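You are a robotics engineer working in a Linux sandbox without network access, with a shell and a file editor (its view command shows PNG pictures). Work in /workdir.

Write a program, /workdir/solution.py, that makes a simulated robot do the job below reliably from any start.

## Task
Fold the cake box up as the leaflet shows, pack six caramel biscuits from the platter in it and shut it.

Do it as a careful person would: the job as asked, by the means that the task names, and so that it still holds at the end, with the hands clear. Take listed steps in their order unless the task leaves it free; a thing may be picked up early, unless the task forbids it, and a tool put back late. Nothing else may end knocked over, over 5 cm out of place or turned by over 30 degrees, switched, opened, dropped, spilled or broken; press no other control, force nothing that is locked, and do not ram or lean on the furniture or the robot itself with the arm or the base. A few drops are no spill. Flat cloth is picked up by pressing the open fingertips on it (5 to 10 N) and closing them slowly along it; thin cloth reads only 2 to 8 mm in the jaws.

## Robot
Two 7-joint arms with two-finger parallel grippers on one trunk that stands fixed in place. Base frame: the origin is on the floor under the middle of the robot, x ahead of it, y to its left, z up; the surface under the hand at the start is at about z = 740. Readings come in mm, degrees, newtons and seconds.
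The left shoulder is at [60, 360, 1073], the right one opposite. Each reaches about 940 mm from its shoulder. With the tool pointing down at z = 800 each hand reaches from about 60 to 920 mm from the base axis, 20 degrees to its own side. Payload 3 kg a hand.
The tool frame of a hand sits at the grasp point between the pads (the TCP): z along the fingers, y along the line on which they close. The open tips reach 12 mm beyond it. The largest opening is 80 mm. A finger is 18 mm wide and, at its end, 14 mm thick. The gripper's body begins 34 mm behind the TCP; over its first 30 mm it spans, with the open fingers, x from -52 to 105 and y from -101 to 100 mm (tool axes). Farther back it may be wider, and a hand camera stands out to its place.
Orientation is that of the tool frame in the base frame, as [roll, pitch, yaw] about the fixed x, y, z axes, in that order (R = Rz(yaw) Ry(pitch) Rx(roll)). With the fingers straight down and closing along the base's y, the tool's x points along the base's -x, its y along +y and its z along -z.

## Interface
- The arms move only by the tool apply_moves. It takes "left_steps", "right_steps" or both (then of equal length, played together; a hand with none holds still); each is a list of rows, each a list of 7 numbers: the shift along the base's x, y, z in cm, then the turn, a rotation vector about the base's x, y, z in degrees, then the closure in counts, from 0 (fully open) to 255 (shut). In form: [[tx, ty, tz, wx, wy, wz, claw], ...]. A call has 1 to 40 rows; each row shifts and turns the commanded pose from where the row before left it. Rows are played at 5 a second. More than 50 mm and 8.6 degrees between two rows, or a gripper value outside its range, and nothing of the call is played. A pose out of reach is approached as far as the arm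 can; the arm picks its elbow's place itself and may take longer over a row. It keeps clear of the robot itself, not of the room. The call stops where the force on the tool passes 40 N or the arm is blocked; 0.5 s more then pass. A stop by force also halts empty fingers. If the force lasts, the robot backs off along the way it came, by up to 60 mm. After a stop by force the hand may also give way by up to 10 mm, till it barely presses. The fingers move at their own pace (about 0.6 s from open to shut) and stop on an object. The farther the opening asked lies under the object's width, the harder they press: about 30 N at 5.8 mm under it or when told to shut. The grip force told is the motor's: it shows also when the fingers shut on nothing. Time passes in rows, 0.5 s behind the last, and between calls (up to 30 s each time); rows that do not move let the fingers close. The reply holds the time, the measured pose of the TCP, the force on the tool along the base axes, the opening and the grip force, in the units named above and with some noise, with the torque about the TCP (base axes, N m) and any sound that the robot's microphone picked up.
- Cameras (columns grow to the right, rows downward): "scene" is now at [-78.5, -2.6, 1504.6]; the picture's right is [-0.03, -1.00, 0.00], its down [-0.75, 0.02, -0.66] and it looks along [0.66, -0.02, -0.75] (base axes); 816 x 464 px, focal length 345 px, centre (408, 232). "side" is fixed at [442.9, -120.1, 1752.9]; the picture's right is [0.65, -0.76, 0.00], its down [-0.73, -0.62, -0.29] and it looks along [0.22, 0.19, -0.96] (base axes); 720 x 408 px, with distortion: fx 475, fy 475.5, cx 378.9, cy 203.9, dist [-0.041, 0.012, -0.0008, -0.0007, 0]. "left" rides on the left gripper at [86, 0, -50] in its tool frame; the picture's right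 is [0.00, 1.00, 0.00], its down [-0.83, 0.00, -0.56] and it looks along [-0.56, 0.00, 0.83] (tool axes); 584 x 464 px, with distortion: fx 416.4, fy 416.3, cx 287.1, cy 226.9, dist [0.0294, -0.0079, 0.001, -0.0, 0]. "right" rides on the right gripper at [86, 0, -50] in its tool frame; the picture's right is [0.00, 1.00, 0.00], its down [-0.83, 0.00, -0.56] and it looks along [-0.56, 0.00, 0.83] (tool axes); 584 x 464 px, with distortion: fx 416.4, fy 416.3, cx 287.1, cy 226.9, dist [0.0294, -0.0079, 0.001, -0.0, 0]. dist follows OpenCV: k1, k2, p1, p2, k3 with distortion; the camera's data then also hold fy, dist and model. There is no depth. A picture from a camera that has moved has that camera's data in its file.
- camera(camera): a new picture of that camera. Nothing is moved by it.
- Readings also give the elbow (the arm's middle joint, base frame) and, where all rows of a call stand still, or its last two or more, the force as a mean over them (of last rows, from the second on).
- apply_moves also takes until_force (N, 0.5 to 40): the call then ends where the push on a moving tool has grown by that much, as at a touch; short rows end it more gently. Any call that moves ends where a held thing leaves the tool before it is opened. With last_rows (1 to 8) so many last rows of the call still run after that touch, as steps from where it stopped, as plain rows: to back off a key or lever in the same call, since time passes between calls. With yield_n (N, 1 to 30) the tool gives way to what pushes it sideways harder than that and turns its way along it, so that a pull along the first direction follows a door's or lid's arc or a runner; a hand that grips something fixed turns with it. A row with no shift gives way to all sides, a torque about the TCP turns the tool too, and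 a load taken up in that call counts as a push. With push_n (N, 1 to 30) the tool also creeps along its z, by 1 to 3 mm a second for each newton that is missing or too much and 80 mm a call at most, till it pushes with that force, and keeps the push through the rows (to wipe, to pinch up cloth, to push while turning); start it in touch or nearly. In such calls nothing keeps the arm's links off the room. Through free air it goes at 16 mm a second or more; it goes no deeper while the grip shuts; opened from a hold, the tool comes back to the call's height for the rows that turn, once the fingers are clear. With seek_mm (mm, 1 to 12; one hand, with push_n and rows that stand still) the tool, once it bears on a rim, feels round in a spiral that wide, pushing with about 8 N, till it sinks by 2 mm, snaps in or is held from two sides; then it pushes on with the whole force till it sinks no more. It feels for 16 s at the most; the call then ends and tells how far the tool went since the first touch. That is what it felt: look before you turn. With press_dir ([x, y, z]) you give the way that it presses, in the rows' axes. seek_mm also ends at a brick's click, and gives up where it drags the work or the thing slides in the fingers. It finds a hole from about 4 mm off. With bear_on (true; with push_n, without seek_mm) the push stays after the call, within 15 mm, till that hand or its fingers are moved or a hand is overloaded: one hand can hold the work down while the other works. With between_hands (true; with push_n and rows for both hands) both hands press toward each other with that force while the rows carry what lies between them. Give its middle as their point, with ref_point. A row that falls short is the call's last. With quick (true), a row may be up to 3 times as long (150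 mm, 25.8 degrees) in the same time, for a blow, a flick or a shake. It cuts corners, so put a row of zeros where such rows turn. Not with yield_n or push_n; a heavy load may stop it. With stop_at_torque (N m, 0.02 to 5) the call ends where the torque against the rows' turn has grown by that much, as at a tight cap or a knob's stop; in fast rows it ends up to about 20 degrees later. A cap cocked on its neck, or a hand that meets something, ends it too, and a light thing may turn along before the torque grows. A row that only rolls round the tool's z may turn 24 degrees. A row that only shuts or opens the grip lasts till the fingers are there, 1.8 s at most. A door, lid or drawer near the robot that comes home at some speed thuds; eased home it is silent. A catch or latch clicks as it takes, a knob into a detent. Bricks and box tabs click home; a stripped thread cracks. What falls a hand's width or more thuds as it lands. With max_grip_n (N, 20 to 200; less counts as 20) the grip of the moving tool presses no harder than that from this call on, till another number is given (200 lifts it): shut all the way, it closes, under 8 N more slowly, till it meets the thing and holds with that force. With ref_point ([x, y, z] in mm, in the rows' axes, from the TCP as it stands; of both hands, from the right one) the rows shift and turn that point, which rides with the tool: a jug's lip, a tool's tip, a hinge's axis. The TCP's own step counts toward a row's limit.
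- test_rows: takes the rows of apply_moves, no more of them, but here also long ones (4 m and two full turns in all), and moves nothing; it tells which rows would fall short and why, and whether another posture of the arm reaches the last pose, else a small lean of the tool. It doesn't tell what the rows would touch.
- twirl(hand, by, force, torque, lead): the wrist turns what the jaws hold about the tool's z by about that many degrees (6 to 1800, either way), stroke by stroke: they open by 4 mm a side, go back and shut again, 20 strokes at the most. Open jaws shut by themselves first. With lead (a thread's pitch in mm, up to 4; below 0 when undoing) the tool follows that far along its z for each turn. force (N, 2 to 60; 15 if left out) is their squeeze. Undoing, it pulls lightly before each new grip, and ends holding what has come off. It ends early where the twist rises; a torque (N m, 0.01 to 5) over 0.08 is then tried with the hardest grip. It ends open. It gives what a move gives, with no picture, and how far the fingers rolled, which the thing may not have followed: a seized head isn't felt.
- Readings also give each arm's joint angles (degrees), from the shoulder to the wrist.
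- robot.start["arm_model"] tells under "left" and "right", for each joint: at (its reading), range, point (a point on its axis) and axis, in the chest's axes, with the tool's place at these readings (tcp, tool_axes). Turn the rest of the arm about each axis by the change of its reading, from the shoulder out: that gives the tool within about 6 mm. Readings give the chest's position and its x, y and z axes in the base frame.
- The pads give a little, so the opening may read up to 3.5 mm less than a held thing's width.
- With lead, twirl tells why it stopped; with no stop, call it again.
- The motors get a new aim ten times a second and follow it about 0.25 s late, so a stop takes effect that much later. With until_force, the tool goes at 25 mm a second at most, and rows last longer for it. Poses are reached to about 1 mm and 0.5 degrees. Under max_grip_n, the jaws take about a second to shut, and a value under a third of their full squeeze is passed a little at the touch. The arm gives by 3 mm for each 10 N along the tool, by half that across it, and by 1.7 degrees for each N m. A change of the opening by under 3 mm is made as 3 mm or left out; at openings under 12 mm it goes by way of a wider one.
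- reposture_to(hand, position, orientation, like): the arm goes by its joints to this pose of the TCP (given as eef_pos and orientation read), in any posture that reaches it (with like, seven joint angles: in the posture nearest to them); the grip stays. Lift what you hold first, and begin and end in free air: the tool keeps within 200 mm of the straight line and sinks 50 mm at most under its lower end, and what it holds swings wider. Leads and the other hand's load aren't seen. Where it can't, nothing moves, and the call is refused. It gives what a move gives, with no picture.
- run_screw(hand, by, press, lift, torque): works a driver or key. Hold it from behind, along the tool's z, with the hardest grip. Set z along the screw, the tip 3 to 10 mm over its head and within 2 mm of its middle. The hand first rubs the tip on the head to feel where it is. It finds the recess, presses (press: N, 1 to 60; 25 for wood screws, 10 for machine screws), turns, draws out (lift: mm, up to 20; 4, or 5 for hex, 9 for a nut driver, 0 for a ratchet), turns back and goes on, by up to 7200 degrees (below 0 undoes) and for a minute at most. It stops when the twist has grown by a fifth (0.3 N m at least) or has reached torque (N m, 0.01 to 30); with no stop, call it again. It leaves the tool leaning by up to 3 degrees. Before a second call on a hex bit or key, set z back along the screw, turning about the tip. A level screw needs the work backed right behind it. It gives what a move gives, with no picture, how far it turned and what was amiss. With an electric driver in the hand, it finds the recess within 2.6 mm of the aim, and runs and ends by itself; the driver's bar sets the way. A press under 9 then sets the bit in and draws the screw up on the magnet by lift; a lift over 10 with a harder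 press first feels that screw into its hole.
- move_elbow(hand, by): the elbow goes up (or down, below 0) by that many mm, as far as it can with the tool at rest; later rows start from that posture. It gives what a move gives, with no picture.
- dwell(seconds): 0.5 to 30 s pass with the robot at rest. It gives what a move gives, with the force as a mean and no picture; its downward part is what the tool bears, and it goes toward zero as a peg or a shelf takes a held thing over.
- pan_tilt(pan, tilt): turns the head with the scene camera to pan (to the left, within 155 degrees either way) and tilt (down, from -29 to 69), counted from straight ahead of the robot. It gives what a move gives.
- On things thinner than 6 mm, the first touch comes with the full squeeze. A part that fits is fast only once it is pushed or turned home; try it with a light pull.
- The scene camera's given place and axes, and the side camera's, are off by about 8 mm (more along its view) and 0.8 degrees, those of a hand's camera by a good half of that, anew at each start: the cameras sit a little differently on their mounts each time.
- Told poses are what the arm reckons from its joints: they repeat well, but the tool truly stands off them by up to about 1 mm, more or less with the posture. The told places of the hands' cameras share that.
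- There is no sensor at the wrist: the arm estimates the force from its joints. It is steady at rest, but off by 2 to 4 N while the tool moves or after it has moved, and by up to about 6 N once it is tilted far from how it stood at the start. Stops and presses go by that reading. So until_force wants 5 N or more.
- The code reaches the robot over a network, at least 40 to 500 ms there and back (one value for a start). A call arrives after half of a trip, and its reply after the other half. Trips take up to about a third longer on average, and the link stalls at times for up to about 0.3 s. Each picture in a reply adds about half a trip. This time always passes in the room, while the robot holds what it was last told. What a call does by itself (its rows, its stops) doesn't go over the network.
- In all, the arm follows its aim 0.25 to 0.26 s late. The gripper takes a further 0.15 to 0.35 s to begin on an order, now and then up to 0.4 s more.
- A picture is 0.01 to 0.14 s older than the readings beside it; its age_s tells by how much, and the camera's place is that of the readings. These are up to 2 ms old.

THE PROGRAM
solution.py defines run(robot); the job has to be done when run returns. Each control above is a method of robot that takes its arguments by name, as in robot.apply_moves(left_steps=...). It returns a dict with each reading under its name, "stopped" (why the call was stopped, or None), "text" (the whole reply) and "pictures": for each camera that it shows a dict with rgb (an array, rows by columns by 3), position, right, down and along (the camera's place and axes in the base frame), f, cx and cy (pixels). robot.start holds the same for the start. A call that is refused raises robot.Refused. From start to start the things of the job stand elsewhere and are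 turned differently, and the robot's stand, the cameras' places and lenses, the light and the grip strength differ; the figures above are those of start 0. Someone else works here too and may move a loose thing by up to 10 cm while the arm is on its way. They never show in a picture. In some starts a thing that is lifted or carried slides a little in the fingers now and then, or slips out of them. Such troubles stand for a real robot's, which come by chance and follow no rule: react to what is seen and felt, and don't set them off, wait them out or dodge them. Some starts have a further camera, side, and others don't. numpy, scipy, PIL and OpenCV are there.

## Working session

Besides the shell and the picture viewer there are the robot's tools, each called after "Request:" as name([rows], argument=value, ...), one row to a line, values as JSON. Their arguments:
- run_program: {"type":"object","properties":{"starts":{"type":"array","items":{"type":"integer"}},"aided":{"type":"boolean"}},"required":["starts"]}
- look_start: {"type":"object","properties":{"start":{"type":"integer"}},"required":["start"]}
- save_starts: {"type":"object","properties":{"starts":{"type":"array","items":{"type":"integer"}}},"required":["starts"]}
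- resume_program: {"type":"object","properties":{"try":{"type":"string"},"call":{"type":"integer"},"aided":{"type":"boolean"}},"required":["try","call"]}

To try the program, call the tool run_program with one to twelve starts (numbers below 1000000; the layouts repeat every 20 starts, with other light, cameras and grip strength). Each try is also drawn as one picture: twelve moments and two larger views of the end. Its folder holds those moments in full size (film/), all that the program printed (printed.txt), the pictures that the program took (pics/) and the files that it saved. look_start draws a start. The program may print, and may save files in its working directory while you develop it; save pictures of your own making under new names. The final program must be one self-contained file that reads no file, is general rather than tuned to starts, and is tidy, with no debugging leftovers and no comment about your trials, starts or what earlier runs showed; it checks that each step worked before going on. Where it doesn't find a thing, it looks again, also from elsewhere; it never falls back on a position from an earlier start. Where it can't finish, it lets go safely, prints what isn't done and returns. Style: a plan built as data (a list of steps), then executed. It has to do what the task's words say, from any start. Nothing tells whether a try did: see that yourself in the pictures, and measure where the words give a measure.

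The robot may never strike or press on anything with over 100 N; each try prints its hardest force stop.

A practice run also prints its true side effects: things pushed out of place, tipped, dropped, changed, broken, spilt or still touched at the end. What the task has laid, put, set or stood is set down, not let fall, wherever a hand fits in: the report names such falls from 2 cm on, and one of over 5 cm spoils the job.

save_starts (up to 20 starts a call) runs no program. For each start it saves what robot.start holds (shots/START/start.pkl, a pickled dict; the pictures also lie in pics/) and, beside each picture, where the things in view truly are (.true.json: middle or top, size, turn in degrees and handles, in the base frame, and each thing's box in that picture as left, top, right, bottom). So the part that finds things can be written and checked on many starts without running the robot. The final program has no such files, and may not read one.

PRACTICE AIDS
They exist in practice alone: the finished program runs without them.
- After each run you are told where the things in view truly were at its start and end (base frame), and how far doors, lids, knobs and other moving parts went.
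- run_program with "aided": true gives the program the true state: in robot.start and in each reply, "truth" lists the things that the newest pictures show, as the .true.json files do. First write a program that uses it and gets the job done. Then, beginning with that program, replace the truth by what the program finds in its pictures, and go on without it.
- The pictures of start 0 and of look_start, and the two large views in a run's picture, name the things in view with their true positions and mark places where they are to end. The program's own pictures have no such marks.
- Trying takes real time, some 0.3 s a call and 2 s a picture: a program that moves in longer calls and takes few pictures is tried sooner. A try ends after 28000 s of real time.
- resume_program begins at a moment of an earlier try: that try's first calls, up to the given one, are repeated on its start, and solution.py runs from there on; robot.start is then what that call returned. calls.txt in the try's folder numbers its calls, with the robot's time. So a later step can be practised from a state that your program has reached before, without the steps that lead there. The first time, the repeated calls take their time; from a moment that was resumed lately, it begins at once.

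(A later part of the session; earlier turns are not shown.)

Request:
run_program(starts=[0], aided=true)

```text
start 0: the program ran to its end; ended at 81 s after 64 calls; force stops 4, the hardest at 40 N; side effects: none; picture: runs/011_start0/film.png
truly, at the start (base frame, mm): cake box middle [527.0, 110.0, 741.0], turned -3.0 degrees; caramel biscuit middle [764.0, -233.0, 758.0], turned 82.0 degrees; cake box inside top [527.0, 112.0, 743.0], turned -3.0 degrees; caramel biscuit middle [775.0, -158.0, 758.0], turned 122.0 degrees; caramel biscuit middle [687.0, -223.0, 758.0], turned 162.0 degrees; caramel biscuit middle [698.0, -147.0, 758.0], turned -158.0 degrees; caramel biscuit middle [610.0, -212.0, 758.0], turned -118.0 degrees; caramel biscuit middle [621.0, -136.0, 758.0], turned -78.0 degrees; cake box right back ear middle [648.0, 222.0, 741.0], turned to 0.0 degrees (shut 90.0, open 0.0); cake box right side middle [641.0, 103.0, 741.0], turned to 0.0 degrees (shut 90.0, open 0.0); cake box right lid wing middle [645.0, 340.0, 741.0], turned to 0.0 degrees (shut 90.0, open 0.0); cake box back wall middle [534.0, 229.0, 741.0], turned to -0.0 degrees (shut 90.0, open 0.0); cake box lid middle [541.0, 343.0, 741.0], turned to 0.0 degrees (shut 90.0, open 0.0); cake box inner wall middle [516.0, -64.0, 741.0], turned to 0.0 degrees (shut 90.0, open 0.0); cake box leaflet middle [947.0, 155.0, 873.0], turned -84.0 degrees; cake box wall top middle [518.0, -37.0, 741.0], turned to -0.0 degrees (shut 90.0, open 0.0)
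truly, at the end (base frame, mm): cake box middle [497.0, 126.0, 741.0], turned -5.0 degrees; caramel biscuit middle [764.0, -233.0, 758.0], turned 82.0 degrees; cake box inside top [497.0, 128.0, 743.0], turned -5.0 degrees; caramel biscuit middle [775.0, -158.0, 758.0], turned 122.0 degrees; caramel biscuit middle [687.0, -223.0, 758.0], turned 162.0 degrees; caramel biscuit middle [698.0, -147.0, 758.0], turned -158.0 degrees; caramel biscuit middle [610.0, -212.0, 758.0], turned -118.0 degrees; caramel biscuit middle [621.0, -136.0, 758.0], turned -78.0 degrees; cake box right side middle [610.0, 117.0, 742.0], turned to 0.0 degrees (shut 90.0, open 0.0); cake box right back ear middle [620.0, 235.0, 742.0], turned to 0.4 degrees (shut 90.0, open 0.0); cake box right front ear middle [600.0, -4.0, 742.0], turned to 0.4 degrees (shut 90.0, open 0.0); cake box back wall middle [506.0, 245.0, 742.0], turned to 0.0 degrees (shut 90.0, open 0.0); cake box front wall middle [487.0, 7.0, 742.0], turned to 0.2 degrees (shut 90.0, open 0.0); cake box wall top middle [485.0, -21.0, 742.0], turned to -0.1 degrees (shut 90.0, open 0.0); cake box inner wall middle [482.0, -48.0, 742.0], turned to -0.0 degrees (shut 90.0, open 0.0); cake box left side middle [383.0, 135.0, 742.0], turned to 0.2 degrees (shut 90.0, open 0.0)
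truly, parts that move: cake box right back ear turns from 90 (shut) to 0 (open) degrees: 0 at the start, 0 to 0.4 on the way, 0.4 at the end; cake box right side turns from 90 (shut) to 0 (open) degrees: 0 at the start, 0 to 9.7 on the way, 0 at the end; cake box right lid wing turns from 90 (shut) to 0 (open) degrees: 0 at the start, 0 to 0 on the way, 0 at the end; cake box back wall turns from 90 (shut) to 0 (open) degrees: -0 at the start, -0 to 0.1 on the way, 0 at the end; cake box lid turns from 90 (shut) to 0 (open) degrees: 0 at the start, 0 to 0 on the way, 0 at the end; cake box inner wall turns from 90 (shut) to 0 (open) degrees: 0 at the start, 0 to 0 on the way, -0 at the end; cake box wall top turns from 90 (shut) to 0 (open) degrees: -0 at the start, -0.1 to -0 on the way, -0.1 at the end; cake box right front ear turns from 90 (shut) to 0 (open) degrees: -0 at the start, -0 to 0.5 on the way, 0.4 at the end
```

```bash
cd /workdir; dev/L | grep -v near
```

```text
[4] over: L tip[-49.9 330.6 237.7] err[ 0.1  0.6 -0.3]/0.3 F[ 0.3 -0.6  1.7] w79.9 g0.1 R tip[198.5  -1.8 150.5] err[-1.5 -1.8  0.5]/0.5 F[0.4 0.6 0.1] w0.0 g22.7 ['right
[5] over: R tip[196.8  -3.7  44.7] err[-3.2 -3.7 36.7]/0.5 F[ 0.  -0.3 -0.1] w0.0 g22.2 ['right hand out of reach, approached as far as the arm can: row 4 (row 4: the arm
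[7] touch table: R tip[195.4  -3.9  29.3] err[-4.6 -3.9 33.3]/0.5 F[ 0.1  0.5 -0.8] w0.0 g22.9 ['right hand out of reach, approached as far as the arm can: row 9 (row 9: 
[8] slide on table: R tip[195.   -4.8  20.6] err[ -0.4 -25.9  -8.7]/0.1 F[ 0.1  0.5 -1.3] w0.0 g22.6 ['right hand out of reach, approached as far as the arm can: row 2 (r
[9] slide on table: R tip[194.1  -5.9  13.5] err[-0.8 23.9 -7.1]/0.1 F[ 0.8 -0.1 -0.7] w0.0 g23.2 ['right hand out of reach, approached as far as the arm can: row 2 (row 
[11] relax: R tip[193.4  -5.7   5.9] err[-0.7  0.2 -7.6]/0.1 F[ 0.1  1.  -1.2] w0.0 g22.5 
[12] up: R tip[194.4  -4.6  14.5] err[ -5.7  -4.7 -15.5]/0.5 F[0.2 1.9 0.4] w0.0 g22.8 ['right hand out of reach, approached as far as the arm can: row 1 (row 1: the arm 
[14] over: R tip[-0.1 -1.2 10.5] err[-0.2 -1.2  0.5]/0.4 F[ 0.5 -0.3 -0.5] w0.0 g22.9 
[16] touch card: R tip[ 0.6 -0.3  3.3] err[ 0.6 -0.3  7.3]/0.3 F[-1.8 -0.3 -0.2] w0.0 g22.3 ['stopped in row 7 (right hand']
[20] slide on card: R tip[ 3.  23.5  3. ] err[ 2.3 -1.2 -0.3]/0.4 F[ 0.1 -7.5 15.3] w0.0 g23.0 
    slid scene |  [([531.0, 130.0, 741.0], -3.0, 0)]
[23] slide on card: R tip[ 1.2 15.7  3.1] err[-1.8  7.1  0.1]/0.6 F[-0.1  5.8 16.2] w0.0 g23.0 
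    slid scene |  [([529.0, 123.0, 741.0], -3.0, 0)]
[24] relax: R tip[ 0.7 11.5  3.2] err[-0.5 -4.1  0.1]/0.4 F[0.5 2.4 6.3] w0.0 g22.6 
[25] up: R tip[-0.3 -2.6 26.3] err[-0.3 -2.5 -3.7]/0.4 F[0.3 0.2 0.3] w0.0 g22.5 
    start scene |  [([529.0, 120.0, 742.0], -4.0, 0)]
=== trial -1 28 5 9
[29] touch: R tip[102.7   0.6   2.5] err[ 0.2  0.6 10. ]/0.3 F[0.4 0.7 2.2] w78.9 g0.5 ['stopped in row 5 (right hand']
[32] scoop: R tip[104.    1.2   5.2] err[ 6.3  1.  -4.4]/1.7 F[ 9.3 -2.7 27.1] w68.6 g13.5 
    scoop scene | right side 8 [([529.0, 120.0, 741.0], -3.0, 0)]
[34] relax: R tip[96.6  0.2  6.4] err[-7.6 -0.9  1.2]/0.9 F[ 1.7 -3.3  5.4] w63.7 g0.0 
[35] open: R tip[101.1  -0.1  23. ] err[-1.6 -0.3 -3.4]/0.3 F[ 1.4 -0.3 -0.6] w79.9 g0.1 
    open scene |  [([520.0, 121.0, 741.0], -4.0, 0)]
=== trial 0 28 5 9
[39] touch: R tip[102.9  -0.4   1.8] err[ 0.4 -0.3  8.4]/0.4 F[ 0.3 -0.3  1.3] w79.9 g0.0 ['stopped in row 5 (right hand']
[41] scoop: R tip[105.2   0.9   2.1] err[ 9.   0.9 -6.7]/8.5 F[-0.3 -0.9  2.2] w63.7 g0.0 ['stopped in row 8 (right hand): the force on the tool passed its limit at 40 N 
    scoop scene | right side 1; right front ear 0 [([517.0, 123.0, 741.0], -4.0, 0)]
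[43] relax: R tip[105.3   1.    1.9] err[ 0.1  0.1 -0.2]/0.0 F[-0.5 -0.2  3.2] w62.7 g0.2 
[44] open: R tip[111.    0.8  21.1] err[-0.3 -0.2 -0.8]/0.1 F[0.7 0.  0.4] w79.9 g0.1 
    open scene | right side 1; right front ear 0 [([518.0, 123.0, 741.0], -4.0, 0)]
=== trial -1 20 4 7
[47] touch: R tip[102.9   0.4   2.5] err[ 0.4  0.4 10. ]/0.5 F[-0.2 -0.6  0.2] w79.9 g0.0 ['stopped in row 4 (right hand']
[51] scoop: R tip[102.7   0.6   5.6] err[ 4.4  0.5 -4. ]/1.4 F[ 5.2 -2.5 19.4] w67.7 g7.7 
    scoop scene | right side 9; right front ear 0 [([517.0, 123.0, 741.0], -4.0, 0)]
[52] relax: R tip[102.    0.5   6.1] err[-0.6 -0.1  0.5]/0.7 F[ 0.8 -0.2  1.9] w65.0 g0.1 ['stopped in row 2 (right hand): the force on the tool passed its limit at 40 N 
[53] open: R tip[108.    0.1  25.7] err[-0.1 -0.4 -0.4]/0.5 F[0.3 0.6 0.7] w79.9 g0.1 
    open scene | right front ear 0 [([513.0, 123.0, 741.0], -4.0, 0)]
=== trial -1 28 9 14
[56] touch: R tip[103.1  -0.    2. ] err[ 0.5 -0.1  9.5]/0.8 F[-1.5 -0.3  1.7] w79.9 g0.0 ['stopped in row 4 (right hand']
[59] scoop: R tip[104.   1.   2.] err[ 8.8  1.  -7. ]/7.8 F[-0.3 -0.2  1.7] w59.1 g0.0 ['stopped in row 9 (right hand): the force on the tool passed its limit at 40 N (th
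    scoop scene | right side 0 [([508.0, 125.0, 741.0], -4.0, 0)]
[61] relax: R tip[104.9   0.9   2. ] err[ 0.9 -0.   0. ]/0.1 F[-0.8 -1.   3.1] w58.4 g0.5 
[62] open: R tip[110.8   0.9  20.7] err[-0.1  0.  -1.3]/0.1 F[ 1.3  1.3 -0.8] w79.9 g0.0 
    open scene |  [([508.0, 124.0, 742.0], -4.0, 0)]
=== trial -1 28 3 6
[66] touch: R tip[102.5  -0.    2.7] err[ 0.  -0.1 10.2]/0.6 F[ 0.4 -0.3  0.3] w79.9 g0.2 ['stopped in row 4 (right hand']
[68] scoop: R tip[104.8   0.2   1.8] err[ 7.6  0.1 -8.1]/7.5 F[-0.5 -0.   0.7] w70.0 g0.1 ['stopped in row 7 (right hand): the force on the tool passed its limit at 40 N 
    scoop scene |  [([509.0, 125.0, 741.0], -4.0, 0)]
[70] relax: R tip[105.    0.2   1.7] err[ 0.2  0.  -0.1]/0.0 F[ 1.1 -0.   2.9] w65.7 g0.1 
[71] open: R tip[110.9   0.5  20. ] err[-0.1  0.3 -1.7]/0.0 F[-0.2  0.3 -0.2] w79.9 g0.1 
    open scene |  [([507.0, 125.0, 741.0], -4.0, 0)]
=== trial -0.5 24 5 12
[74] touch: R tip[102.5   0.4   2.2] err[-0.   0.4  9.3]/0.2 F[-0.7 -0.2  0.1] w79.9 g0.0 ['stopped in row 4 (right hand']
[78] scoop: R tip[102.9   1.1   5.8] err[ 5.9  1.  -3.4]/1.1 F[ 8.6 -1.8 23.9] w64.4 g10.5 
    scoop scene | right side 10 [([504.0, 126.0, 741.0], -4.0, 0)]
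[79] relax: R tip[95.6  0.2  7. ] err[-7.5 -0.8  1.1]/0.7 F[ 3.1 -0.5  4.2] w60.7 g0.1 
[80] open: R tip[101.   -0.   24.1] err[-0.7 -0.2 -2.9]/0.6 F[-0.1 -1.1  0.1] w79.9 g0.2 
    open scene |  [([497.0, 126.0, 741.0], -5.0, 0)]
```

```bash
cd /workdir; ls; ls dev runs; cat dev/lib1.py; cat dev/vis.py; cat dev/sheet.py; cat dev/L
```

```text
dev
pics
runs
shots
solution.py
start0
v
dev:
L
lib0.py
lib1.py
sheet.py
vis.py

runs:
002_start0
003_start0
004_start0
005_start0
006_start0
007_start0
008_start0
009_start0
010_start0
011_start0
import math, pickle
import numpy as np
from scipy.spatial.transform import Rotation as Rot

HANDS = ("left", "right")
import builtins
def print(*a):
    with open("log.txt", "a") as f: builtins.print(*a, file=f)
np.set_printoptions(precision=1, suppress=True, linewidth=200)

def unit(v):
    v = np.asarray(v, float)
    return v / np.linalg.norm(v)

def turn(axis, deg):
    return Rot.from_rotvec(unit(axis) * deg, degrees=True).as_matrix()

EX, EY, EZ = np.eye(3)
DOWN = np.diag([-1.0, 1.0, -1.0])

def aim(spin, lean=0.0, toward=0.0):
    """fingers down; camera side at bearing 180+spin; the hand's body leans toward bearing `toward`."""
    t = math.radians(toward)
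    return turn([-math.sin(t), math.cos(t), 0], lean) @ turn(EZ, spin) @ DOWN

def corners(w):
    return np.array([[x, s * (w / 2 + y), 12.0] for x in (-9, 9) for s in (-1, 1) for y in (0, 14)])

def at(point, R, w, on=(0, 0, 12)):
    return (np.asarray(point, float) - R @ np.asarray(on, float), R, w)

def low(point, R, w, on=(0, 0, 12)):
    """like at(), but z is the height of the lowest fingertip corner"""
    p = np.asarray(point, float) - R @ np.asarray(on, float)
    p[2] = point[2] - (corners(w) @ R.T)[:, 2].min()
    return (p, R, w)

class Rig:
    def __init__(self, robot):
        self.robot = robot
        self.last = robot.start
        self.O, self.B = np.zeros(3), np.eye(3)
        self.cmd = {h: self.measured(h) for h in HANDS}
        self.width = {h: min(80.0, self.last[h + "_width"] + 0.1) for h in HANDS}
        self.shots = []
    def frame(self, x, y, yaw, z=740.0):
        self.O, self.B = np.array([x, y, z], float), turn(EZ, yaw)
    def measured(self, h):
        return (np.array(self.last[h + "_eef_pos"], float),
                Rot.from_euler("xyz", self.last[h + "_orientation"], degrees=True).as_matrix())
    def here(self, h, cmd=False):
        p, R = self.cmd[h] if cmd else self.measured(h)
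        return ((p - self.O) @ self.B, self.B.T @ R, self.width[h])
    def sync(self, h):
        self.cmd[h] = self.measured(h)
    def go(self, step=40.0, ang=8.0, hold=0, tag="", **kw):
        paths = {h: kw.pop(h) for h in HANDS if h in kw}
        paths = {h: [v] if isinstance(v, tuple) else list(v) for h, v in paths.items()}
        m = max(len(v) for v in paths.values())
        rows = {h: [] for h in paths}
        cur = {h: self.cmd[h] for h in paths}
        wid = {h: self.width[h] for h in paths}
        for i in range(m):
            d, n = {}, 1
            for h, v in paths.items():
                p, R, w = v[min(i, len(v) - 1)]
                p, R = self.O + self.B @ p, self.B @ R
                dp, dw = p - cur[h][0], Rot.from_matrix(R @ cur[h][1].T).as_rotvec(degrees=True)
                d[h] = dp, dw, wid[h], w
                cur[h] = p, R; wid[h] = w
                n = max(n, math.ceil(np.linalg.norm(dp) / step - 1e-6), math.ceil(np.linalg.norm(dw) / ang - 1e-6))
            for h, (dp, dw, w0, w1) in d.items():
                for k in range(n):
                    w = w0 + (w1 - w0) * (k + 1) / n
                    rows[h].append([float(x) for x in (*(dp / n / 10), *(dw / n), np.clip(255 * (1 - w / 80), 0, 255))])
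        for h in rows:
            rows[h] += [[0.0] * 6 + [rows[h][-1][6]]] * hold
        total = len(next(iter(rows.values())))
        for k in range(0, total, 40):
            self.last = self.robot.apply_moves(**{h + "_steps": r[k:k + 40] for h, r in rows.items()}, **kw)
            if self.last["stopped"]:
                break
        self.moved = list(paths)
        for h in paths:
            self.cmd[h] = cur[h]; self.width[h] = wid[h]
        self.log(tag)
        for h in paths:
            if self.last["stopped"] or "push_n" in kw or (np.linalg.norm(self.measured(h)[0] - cur[h][0]) > 2.5 and np.linalg.norm(self.last[h + "_contact_force"]) < 3.5): self.sync(h)
        return self.last
    def log(self, tag):
        s = f"[{self.last['time']:.0f}] {tag}:"
        for h in self.moved:
            p, R, _ = self.here(h)
            e = (self.measured(h)[0] - self.cmd[h][0]) @ self.B
            ea = np.linalg.norm(Rot.from_matrix(self.measured(h)[1] @ self.cmd[h][1].T).as_rotvec(degrees=True))
            s += f" {h[0].upper()} tip{p + R[:, 2] * 12} err{e}/{ea:.1f} F{np.array(self.last[h + '_contact_force']) @ self.B} w{self.last[h + '_width']} g{self.last[h + '_gripper_force']}"
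        extra = [l for l in self.last["text"].split("\n") if not l.startswith(("stops so far", "time", "left_", "right_", "chest", "head", "left joints", "right joints"))]
        print(s, [e[:28] if "as much as was" in e else e[:130] for e in extra] or "")
    def snap(self, cam="side", tag=""):
        r = self.robot.camera(camera=cam)
        self.shots.append((tag, cam, r["pictures"][cam], r.get("truth")))
        pickle.dump(self.shots, open("shots.pkl", "wb"))
        T = r.get("truth") or []
        print("   ", tag, cam, "|", "; ".join(t["name"][9:] + f" {t['now']:.0f}" for t in T if "now" in t and abs(t["now"]) > 0.4),
              [(t["centre"], t["yaw"], t["tilt"]) for t in T if t["name"] == "cake box"])
        return r
import numpy as np, cv2, pickle, json
def project(pic, P):
    d = np.asarray(P, float) - pic["position"]
    z = d @ pic["along"]; x = d @ pic["right"] / z; y = d @ pic["down"] / z
    if "dist" in pic:
        k1, k2, p1, p2, k3 = pic["dist"]
        r2 = x * x + y * y; g = 1 + k1 * r2 + k2 * r2 ** 2 + k3 * r2 ** 3
        x, y = x * g + 2 * p1 * x * y + p2 * (r2 + 2 * x * x), y * g + p1 * (r2 + 2 * y * y) + 2 * p2 * x * y
    return np.stack([pic["f"] * x + pic["cx"], pic.get("fy", pic["f"]) * y + pic["cy"]], -1)
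def ortho(pic, origin, ex, ey, w, h, s):
    u, v = np.meshgrid(np.arange(int(w * s)) / s, np.arange(int(h * s)) / s)
    P = np.asarray(origin) + u[..., None] * np.asarray(ex) + v[..., None] * np.asarray(ey)
    q = project(pic, P).astype(np.float32)
    return cv2.remap(pic["rgb"], q[..., 0], q[..., 1], cv2.INTER_CUBIC)
import sys, pickle, glob, numpy as np, cv2
run=sorted(glob.glob('/workdir/runs/*'))[-1] if len(sys.argv)<2 or sys.argv[1]=='-' else sorted(glob.glob('/workdir/runs/'+sys.argv[1]+'*'))[0]
s=pickle.load(open(run+'/shots.pkl','rb'))
sel=eval(sys.argv[2]) if len(sys.argv)>2 else range(len(s))
cols=int(sys.argv[3]) if len(sys.argv)>3 else 4
W=int(sys.argv[4]) if len(sys.argv)>4 else 400; H=int(W*464/584)
ims=[]
for k in sel:
    tag,cam,pic=s[k][:3]
    im=pic['rgb']
    if cam in('left','right') and pic['down'][2]>0: im=im[::-1,::-1]
    if cam=='scene': im=im[130:362,230:522]
    im=cv2.resize(np.ascontiguousarray(im),(W,H),interpolation=cv2.INTER_AREA if im.shape[1]>W else cv2.INTER_CUBIC)
    cv2.putText(im,f'{k} {cam} {tag}',(4,H-8),0,0.55,(255,255,0),2); ims.append(im)
while len(ims)%cols: ims.append(np.zeros_like(ims[0]))
cv2.imwrite('/workdir/v/sheet.png',np.vstack([np.hstack(ims[i:i+cols]) for i in range(0,len(ims),cols)])[...,::-1])
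#!/bin/bash
cat $(ls -d /workdir/runs/* | tail -1)/log.txt | cut -c1-${1:-170}
```

```bash
cd /workdir; sed -n '/^def run/,$p' solution.py; ls start0/pics; ls shots/0 shots/0/pics
```

```text
def run(robot):
    a = Rig(robot)
    a.frame(527, 110, -3.4)
    H, L, Y = 89.4, 48.1, 0
    def pose(phi, xi, under, bite, more=0):
        t = math.radians(phi)
        ex, ez = H + L * math.cos(t), 1.5 + L * math.sin(t)
        d = math.hypot(ex - xi, ez - 3); w = math.sqrt(d * d - bite * bite) - 14.5
        psi = math.degrees(math.atan2(ez - 3, ex - xi) - math.asin(bite / d))
        R = aim(90, psi + more, 180)
        s = 1 if R[0, 1] > 0 else -1
        p, R, _ = at([xi, Y, 3], R, w - under / 2, (0, -s * ((w - under / 2) / 2 + 14.5), 12))
        return p, R, w - under
    def look(tag):
        T = {}
        for cam in ("scene", "side"):
            r = a.snap(cam, tag)
            T.update({t["name"]: t for t in r["truth"]})
            if "cake box right side" in T: break
        return T
    def reframe(T):
        b = T["cake box"]; a.frame(*b["centre"][:2], b["yaw"])
    a.go(left=([-50, 330, 250], aim(0), 80), right=low([200, 0, 150], aim(90), 0), tag="over")
    a.go(right=low([200, 0, 8], aim(90), 0), tag="over")
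    a.go(right=low([200, 0, -4], aim(90), 0), step=2, until_force=6, tag="touch table")
    for dx in (25, -25):
        p, R, w = a.here("right")
        a.go(right=[(p, R, w)] * 4 + [(p + [0, dx, 0], R, w)], step=2, push_n=15, tag="slide on table", bear_on=True)
    a.go(right=a.here("right"), push_n=5, hold=2, tag="relax")
    a.go(right=low([200, 0, 30], aim(90), 0), tag="up")
    a.go(right=low([0, 0, 10], aim(90), 0), tag="over")
    a.go(right=low([0, 0, -4], aim(90), 0), step=2, until_force=6, tag="touch card")
    for dx in (25, -15):
        p, R, w = a.here("right")
        a.go(right=[(p, R, w)] * 4 + [(p + [0, dx, 0], R, w)], step=2, push_n=15, tag="slide on card", bear_on=True)
        look("slid")
    a.go(right=a.here("right"), push_n=5, hold=2, tag="relax")
    a.go(right=low([0, 0, 30], aim(90), 0), tag="up")
    reframe(look("start"))
    for more, N, u0, u1 in ((-1, 28, 5, 9), (0, 28, 5, 9), (-1, 20, 4, 7), (-1, 28, 9, 14), (-1, 28, 3, 6), (-0.5, 24, 5, 12)):
        print("=== trial", more, N, u0, u1)
        p, R, w = pose(0, 50, -6, 1.2, more)
        a.go(right=(p + [0, 0, 25], R, w), tag="near")
        a.go(right=(p + [0, 0, 5], R, w), tag="near")
        a.go(right=(p - [0, 0, 8], R, w), step=2, until_force=6, tag="touch")
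        dz = a.here("right")[0][2] - p[2]
        def up(q): return (q[0] + [0, 0, dz], q[1], q[2])
        seq = [up(pose(0, 50, -6, 1.2, more))] * 4 + [up(pose(0, 50, u0, 1.2, more))] * 3 + [up(pose(2, 50, u1, 1.2, more))] * 2
        seq += [up(pose(f, 50, u1, 1.2, more)) for f in (6, 10, 15)]
        a.go(right=seq, push_n=N, bear_on=True, tag="scoop")
        look("scoop")
        a.go(right=a.here("right"), push_n=3, hold=4, tag="relax")
        p, R, w = a.here("right")
        a.go(right=[(p + [3, 0, 8], R, w + 6), (p + [6, 0, 20], R, 80)], hold=1, tag="open")
        T = look("open"); reframe(T)
000_left.json
000_left.png
000_right.json
000_right.png
000_scene.json
000_scene.png
000_side.json
000_side.png
shots/0:
pics
start.pkl

shots/0/pics:
000_left.json
000_left.png
000_left.true.json
000_right.json
000_right.png
000_right.true.json
000_scene.json
000_scene.png
000_scene.true.json
000_side.json
000_side.png
000_side.true.json
```

View /workdir/start0/pics/000_scene.png

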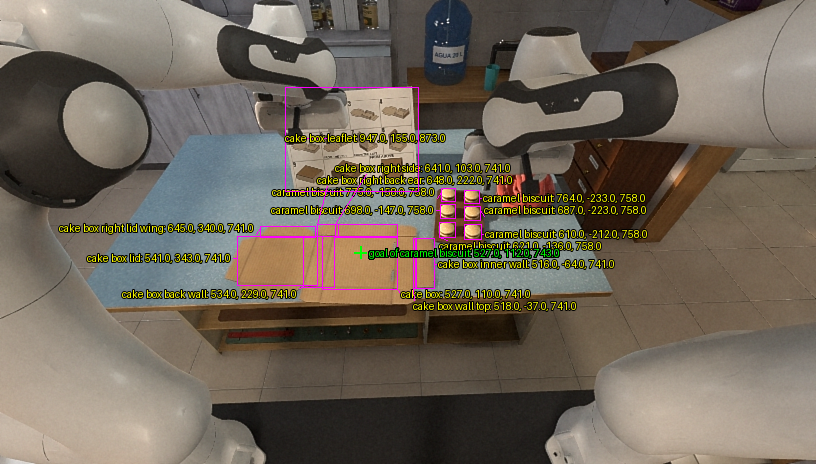

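View /workdir/start0/pics/000_side.png

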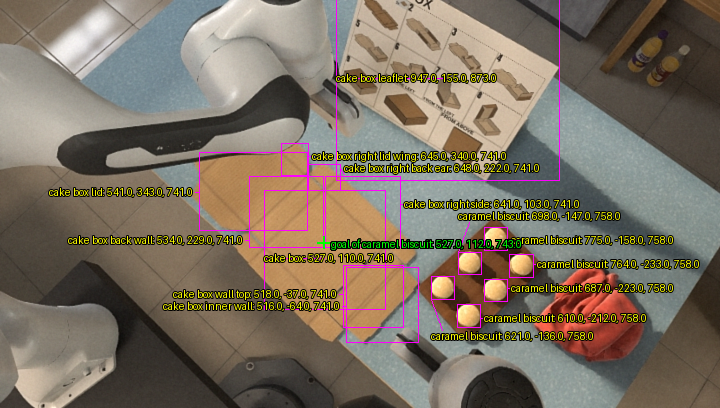

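```bash
cd /workdir; ls v; cat shots/0/pics/000_side.true.json | head -c 5000
```

```text
blank.png
hand.png
hand2.png
leaf.png
o_base.png
o_lid.png
scenes_a.png
scenes_b.png
scenes_c.png
sheet.png
{"time_s": 0.0, "things": [{"name": "cake box", "centre": [527.0, 110.0, 741.0], "size": [179.0, 189.0, 3.0], "yaw": -3.0, "tilt": 0, "foot_top_z": [740.0, 743.0], "box": [264, 190, 385, 309]}, {"name": "caramel biscuit", "centre": [764.0, -233.0, 758.0], "size": [45.0, 44.0, 20.0], "yaw": 82.0, "tilt": 0, "foot_top_z": [748.0, 768.0], "box": [509, 254, 533, 277]}, {"name": "cake box inside", "top": [527.0, 112.0, 743.0], "size": [152.0, 152.0], "yaw": -3.0}, {"name": "caramel biscuit", "centre": [775.0, -158.0, 758.0], "size": [45.0, 44.0, 20.0], "yaw": 122.0, "tilt": 0, "foot_top_z": [748.0, 768.0], "box": [484, 227, 507, 250]}, {"name": "caramel biscuit", "centre": [687.0, -223.0, 758.0], "size": [45.0, 44.0, 20.0], "yaw": 162.0, "tilt": 0, "foot_top_z": [748.0, 768.0], "box": [484, 279, 507, 301]}, {"name": "caramel biscuit", "centre": [698.0, -147.0, 758.0], "size": [45.0, 44.0, 20.0], "yaw": -158.0, "tilt": 0, "foot_top_z": [748.0, 768.0], "box": [458, 252, 481, 274]}, {"name": "caramel biscuit", "centre": [610.0, -212.0, 758.0], "size": [45.0, 44.0, 20.0], "yaw": -118.0, "tilt": 0, "foot_top_z": [748.0, 768.0], "box": [457, 304, 480, 327]}, {"name": "caramel biscuit", "centre": [621.0, -136.0, 758.0], "size": [45.0, 44.0, 20.0], "yaw": -78.0, "tilt": 0, "foot_top_z": [748.0, 768.0], "box": [431, 276, 454, 299]}, {"name": "cake box right back ear", "centre": [648.0, 222.0, 741.0], "handles": [[645.0, 243.0, 741.0]], "moves": "turns", "axis": [1.0, -0.06, 0.0], "pivot": [647.0, 194.0, 741.0], "now": 0.0, "shut_open": [90.0, 0.0], "box": [308, 164, 340, 190]}, {"name": "cake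 box right side", "centre": [641.0, 103.0, 741.0], "moves": "turns", "axis": [-0.06, -1.0, 0.0], "pivot": [616.0, 105.0, 741.0], "now": 0.0, "shut_open": [90.0, 0.0], "box": [325, 176, 400, 247]}, {"name": "cake box right lid wing", "centre": [645.0, 340.0, 741.0], "handles": [[660.0, 350.0, 741.0]], "moves": "turns", "axis": [-0.06, -1.0, 0.0], "pivot": [626.0, 338.0, 741.0], "now": 0.0, "shut_open": [90.0, 0.0], "box": [281, 143, 308, 175]}, {"name": "cake box back wall", "centre": [534.0, 229.0, 741.0], "moves": "turns", "axis": [1.0, -0.06, 0.0], "pivot": [532.0, 205.0, 741.0], "now": -0.0, "shut_open": [90.0, 0.0], "box": [249, 176, 323, 247]}, {"name": "cake box lid", "centre": [541.0, 343.0, 741.0], "moves": "turns", "axis": [1.0, -0.06, 0.0], "pivot": [535.0, 254.0, 741.0], "now": 0.0, "shut_open": [90.0, 0.0], "box": [199, 152, 307, 230]}, {"name": "cake box inner wall", "centre": [516.0, -64.0, 741.0], "handles": [[515.0, -80.0, 741.0]], "moves": "turns", "axis": [-1.0, 0.06, 0.0], "pivot": [517.0, -40.0, 741.0], "now": 0.0, "shut_open": [90.0, 0.0], "box": [346, 267, 418, 342]}, {"name": "cake box leaflet", "centre": [947.0, 155.0, 873.0], "size": [420.0, 193.0, 265.0], "yaw": -84.0, "tilt": 0, "foot_top_z": [740.0, 1005.0], "box": [336, -18, 559, 180]}, {"name": "cake box wall top", "centre": [518.0, -37.0, 741.0], "moves": "turns", "axis": [-1.0, 0.06, 0.0], "pivot": [518.0, -33.0, 741.0], "now": -0.0, "shut_open": [90.0, 0.0], "box": [343, 265, 403, 327]}]}
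```

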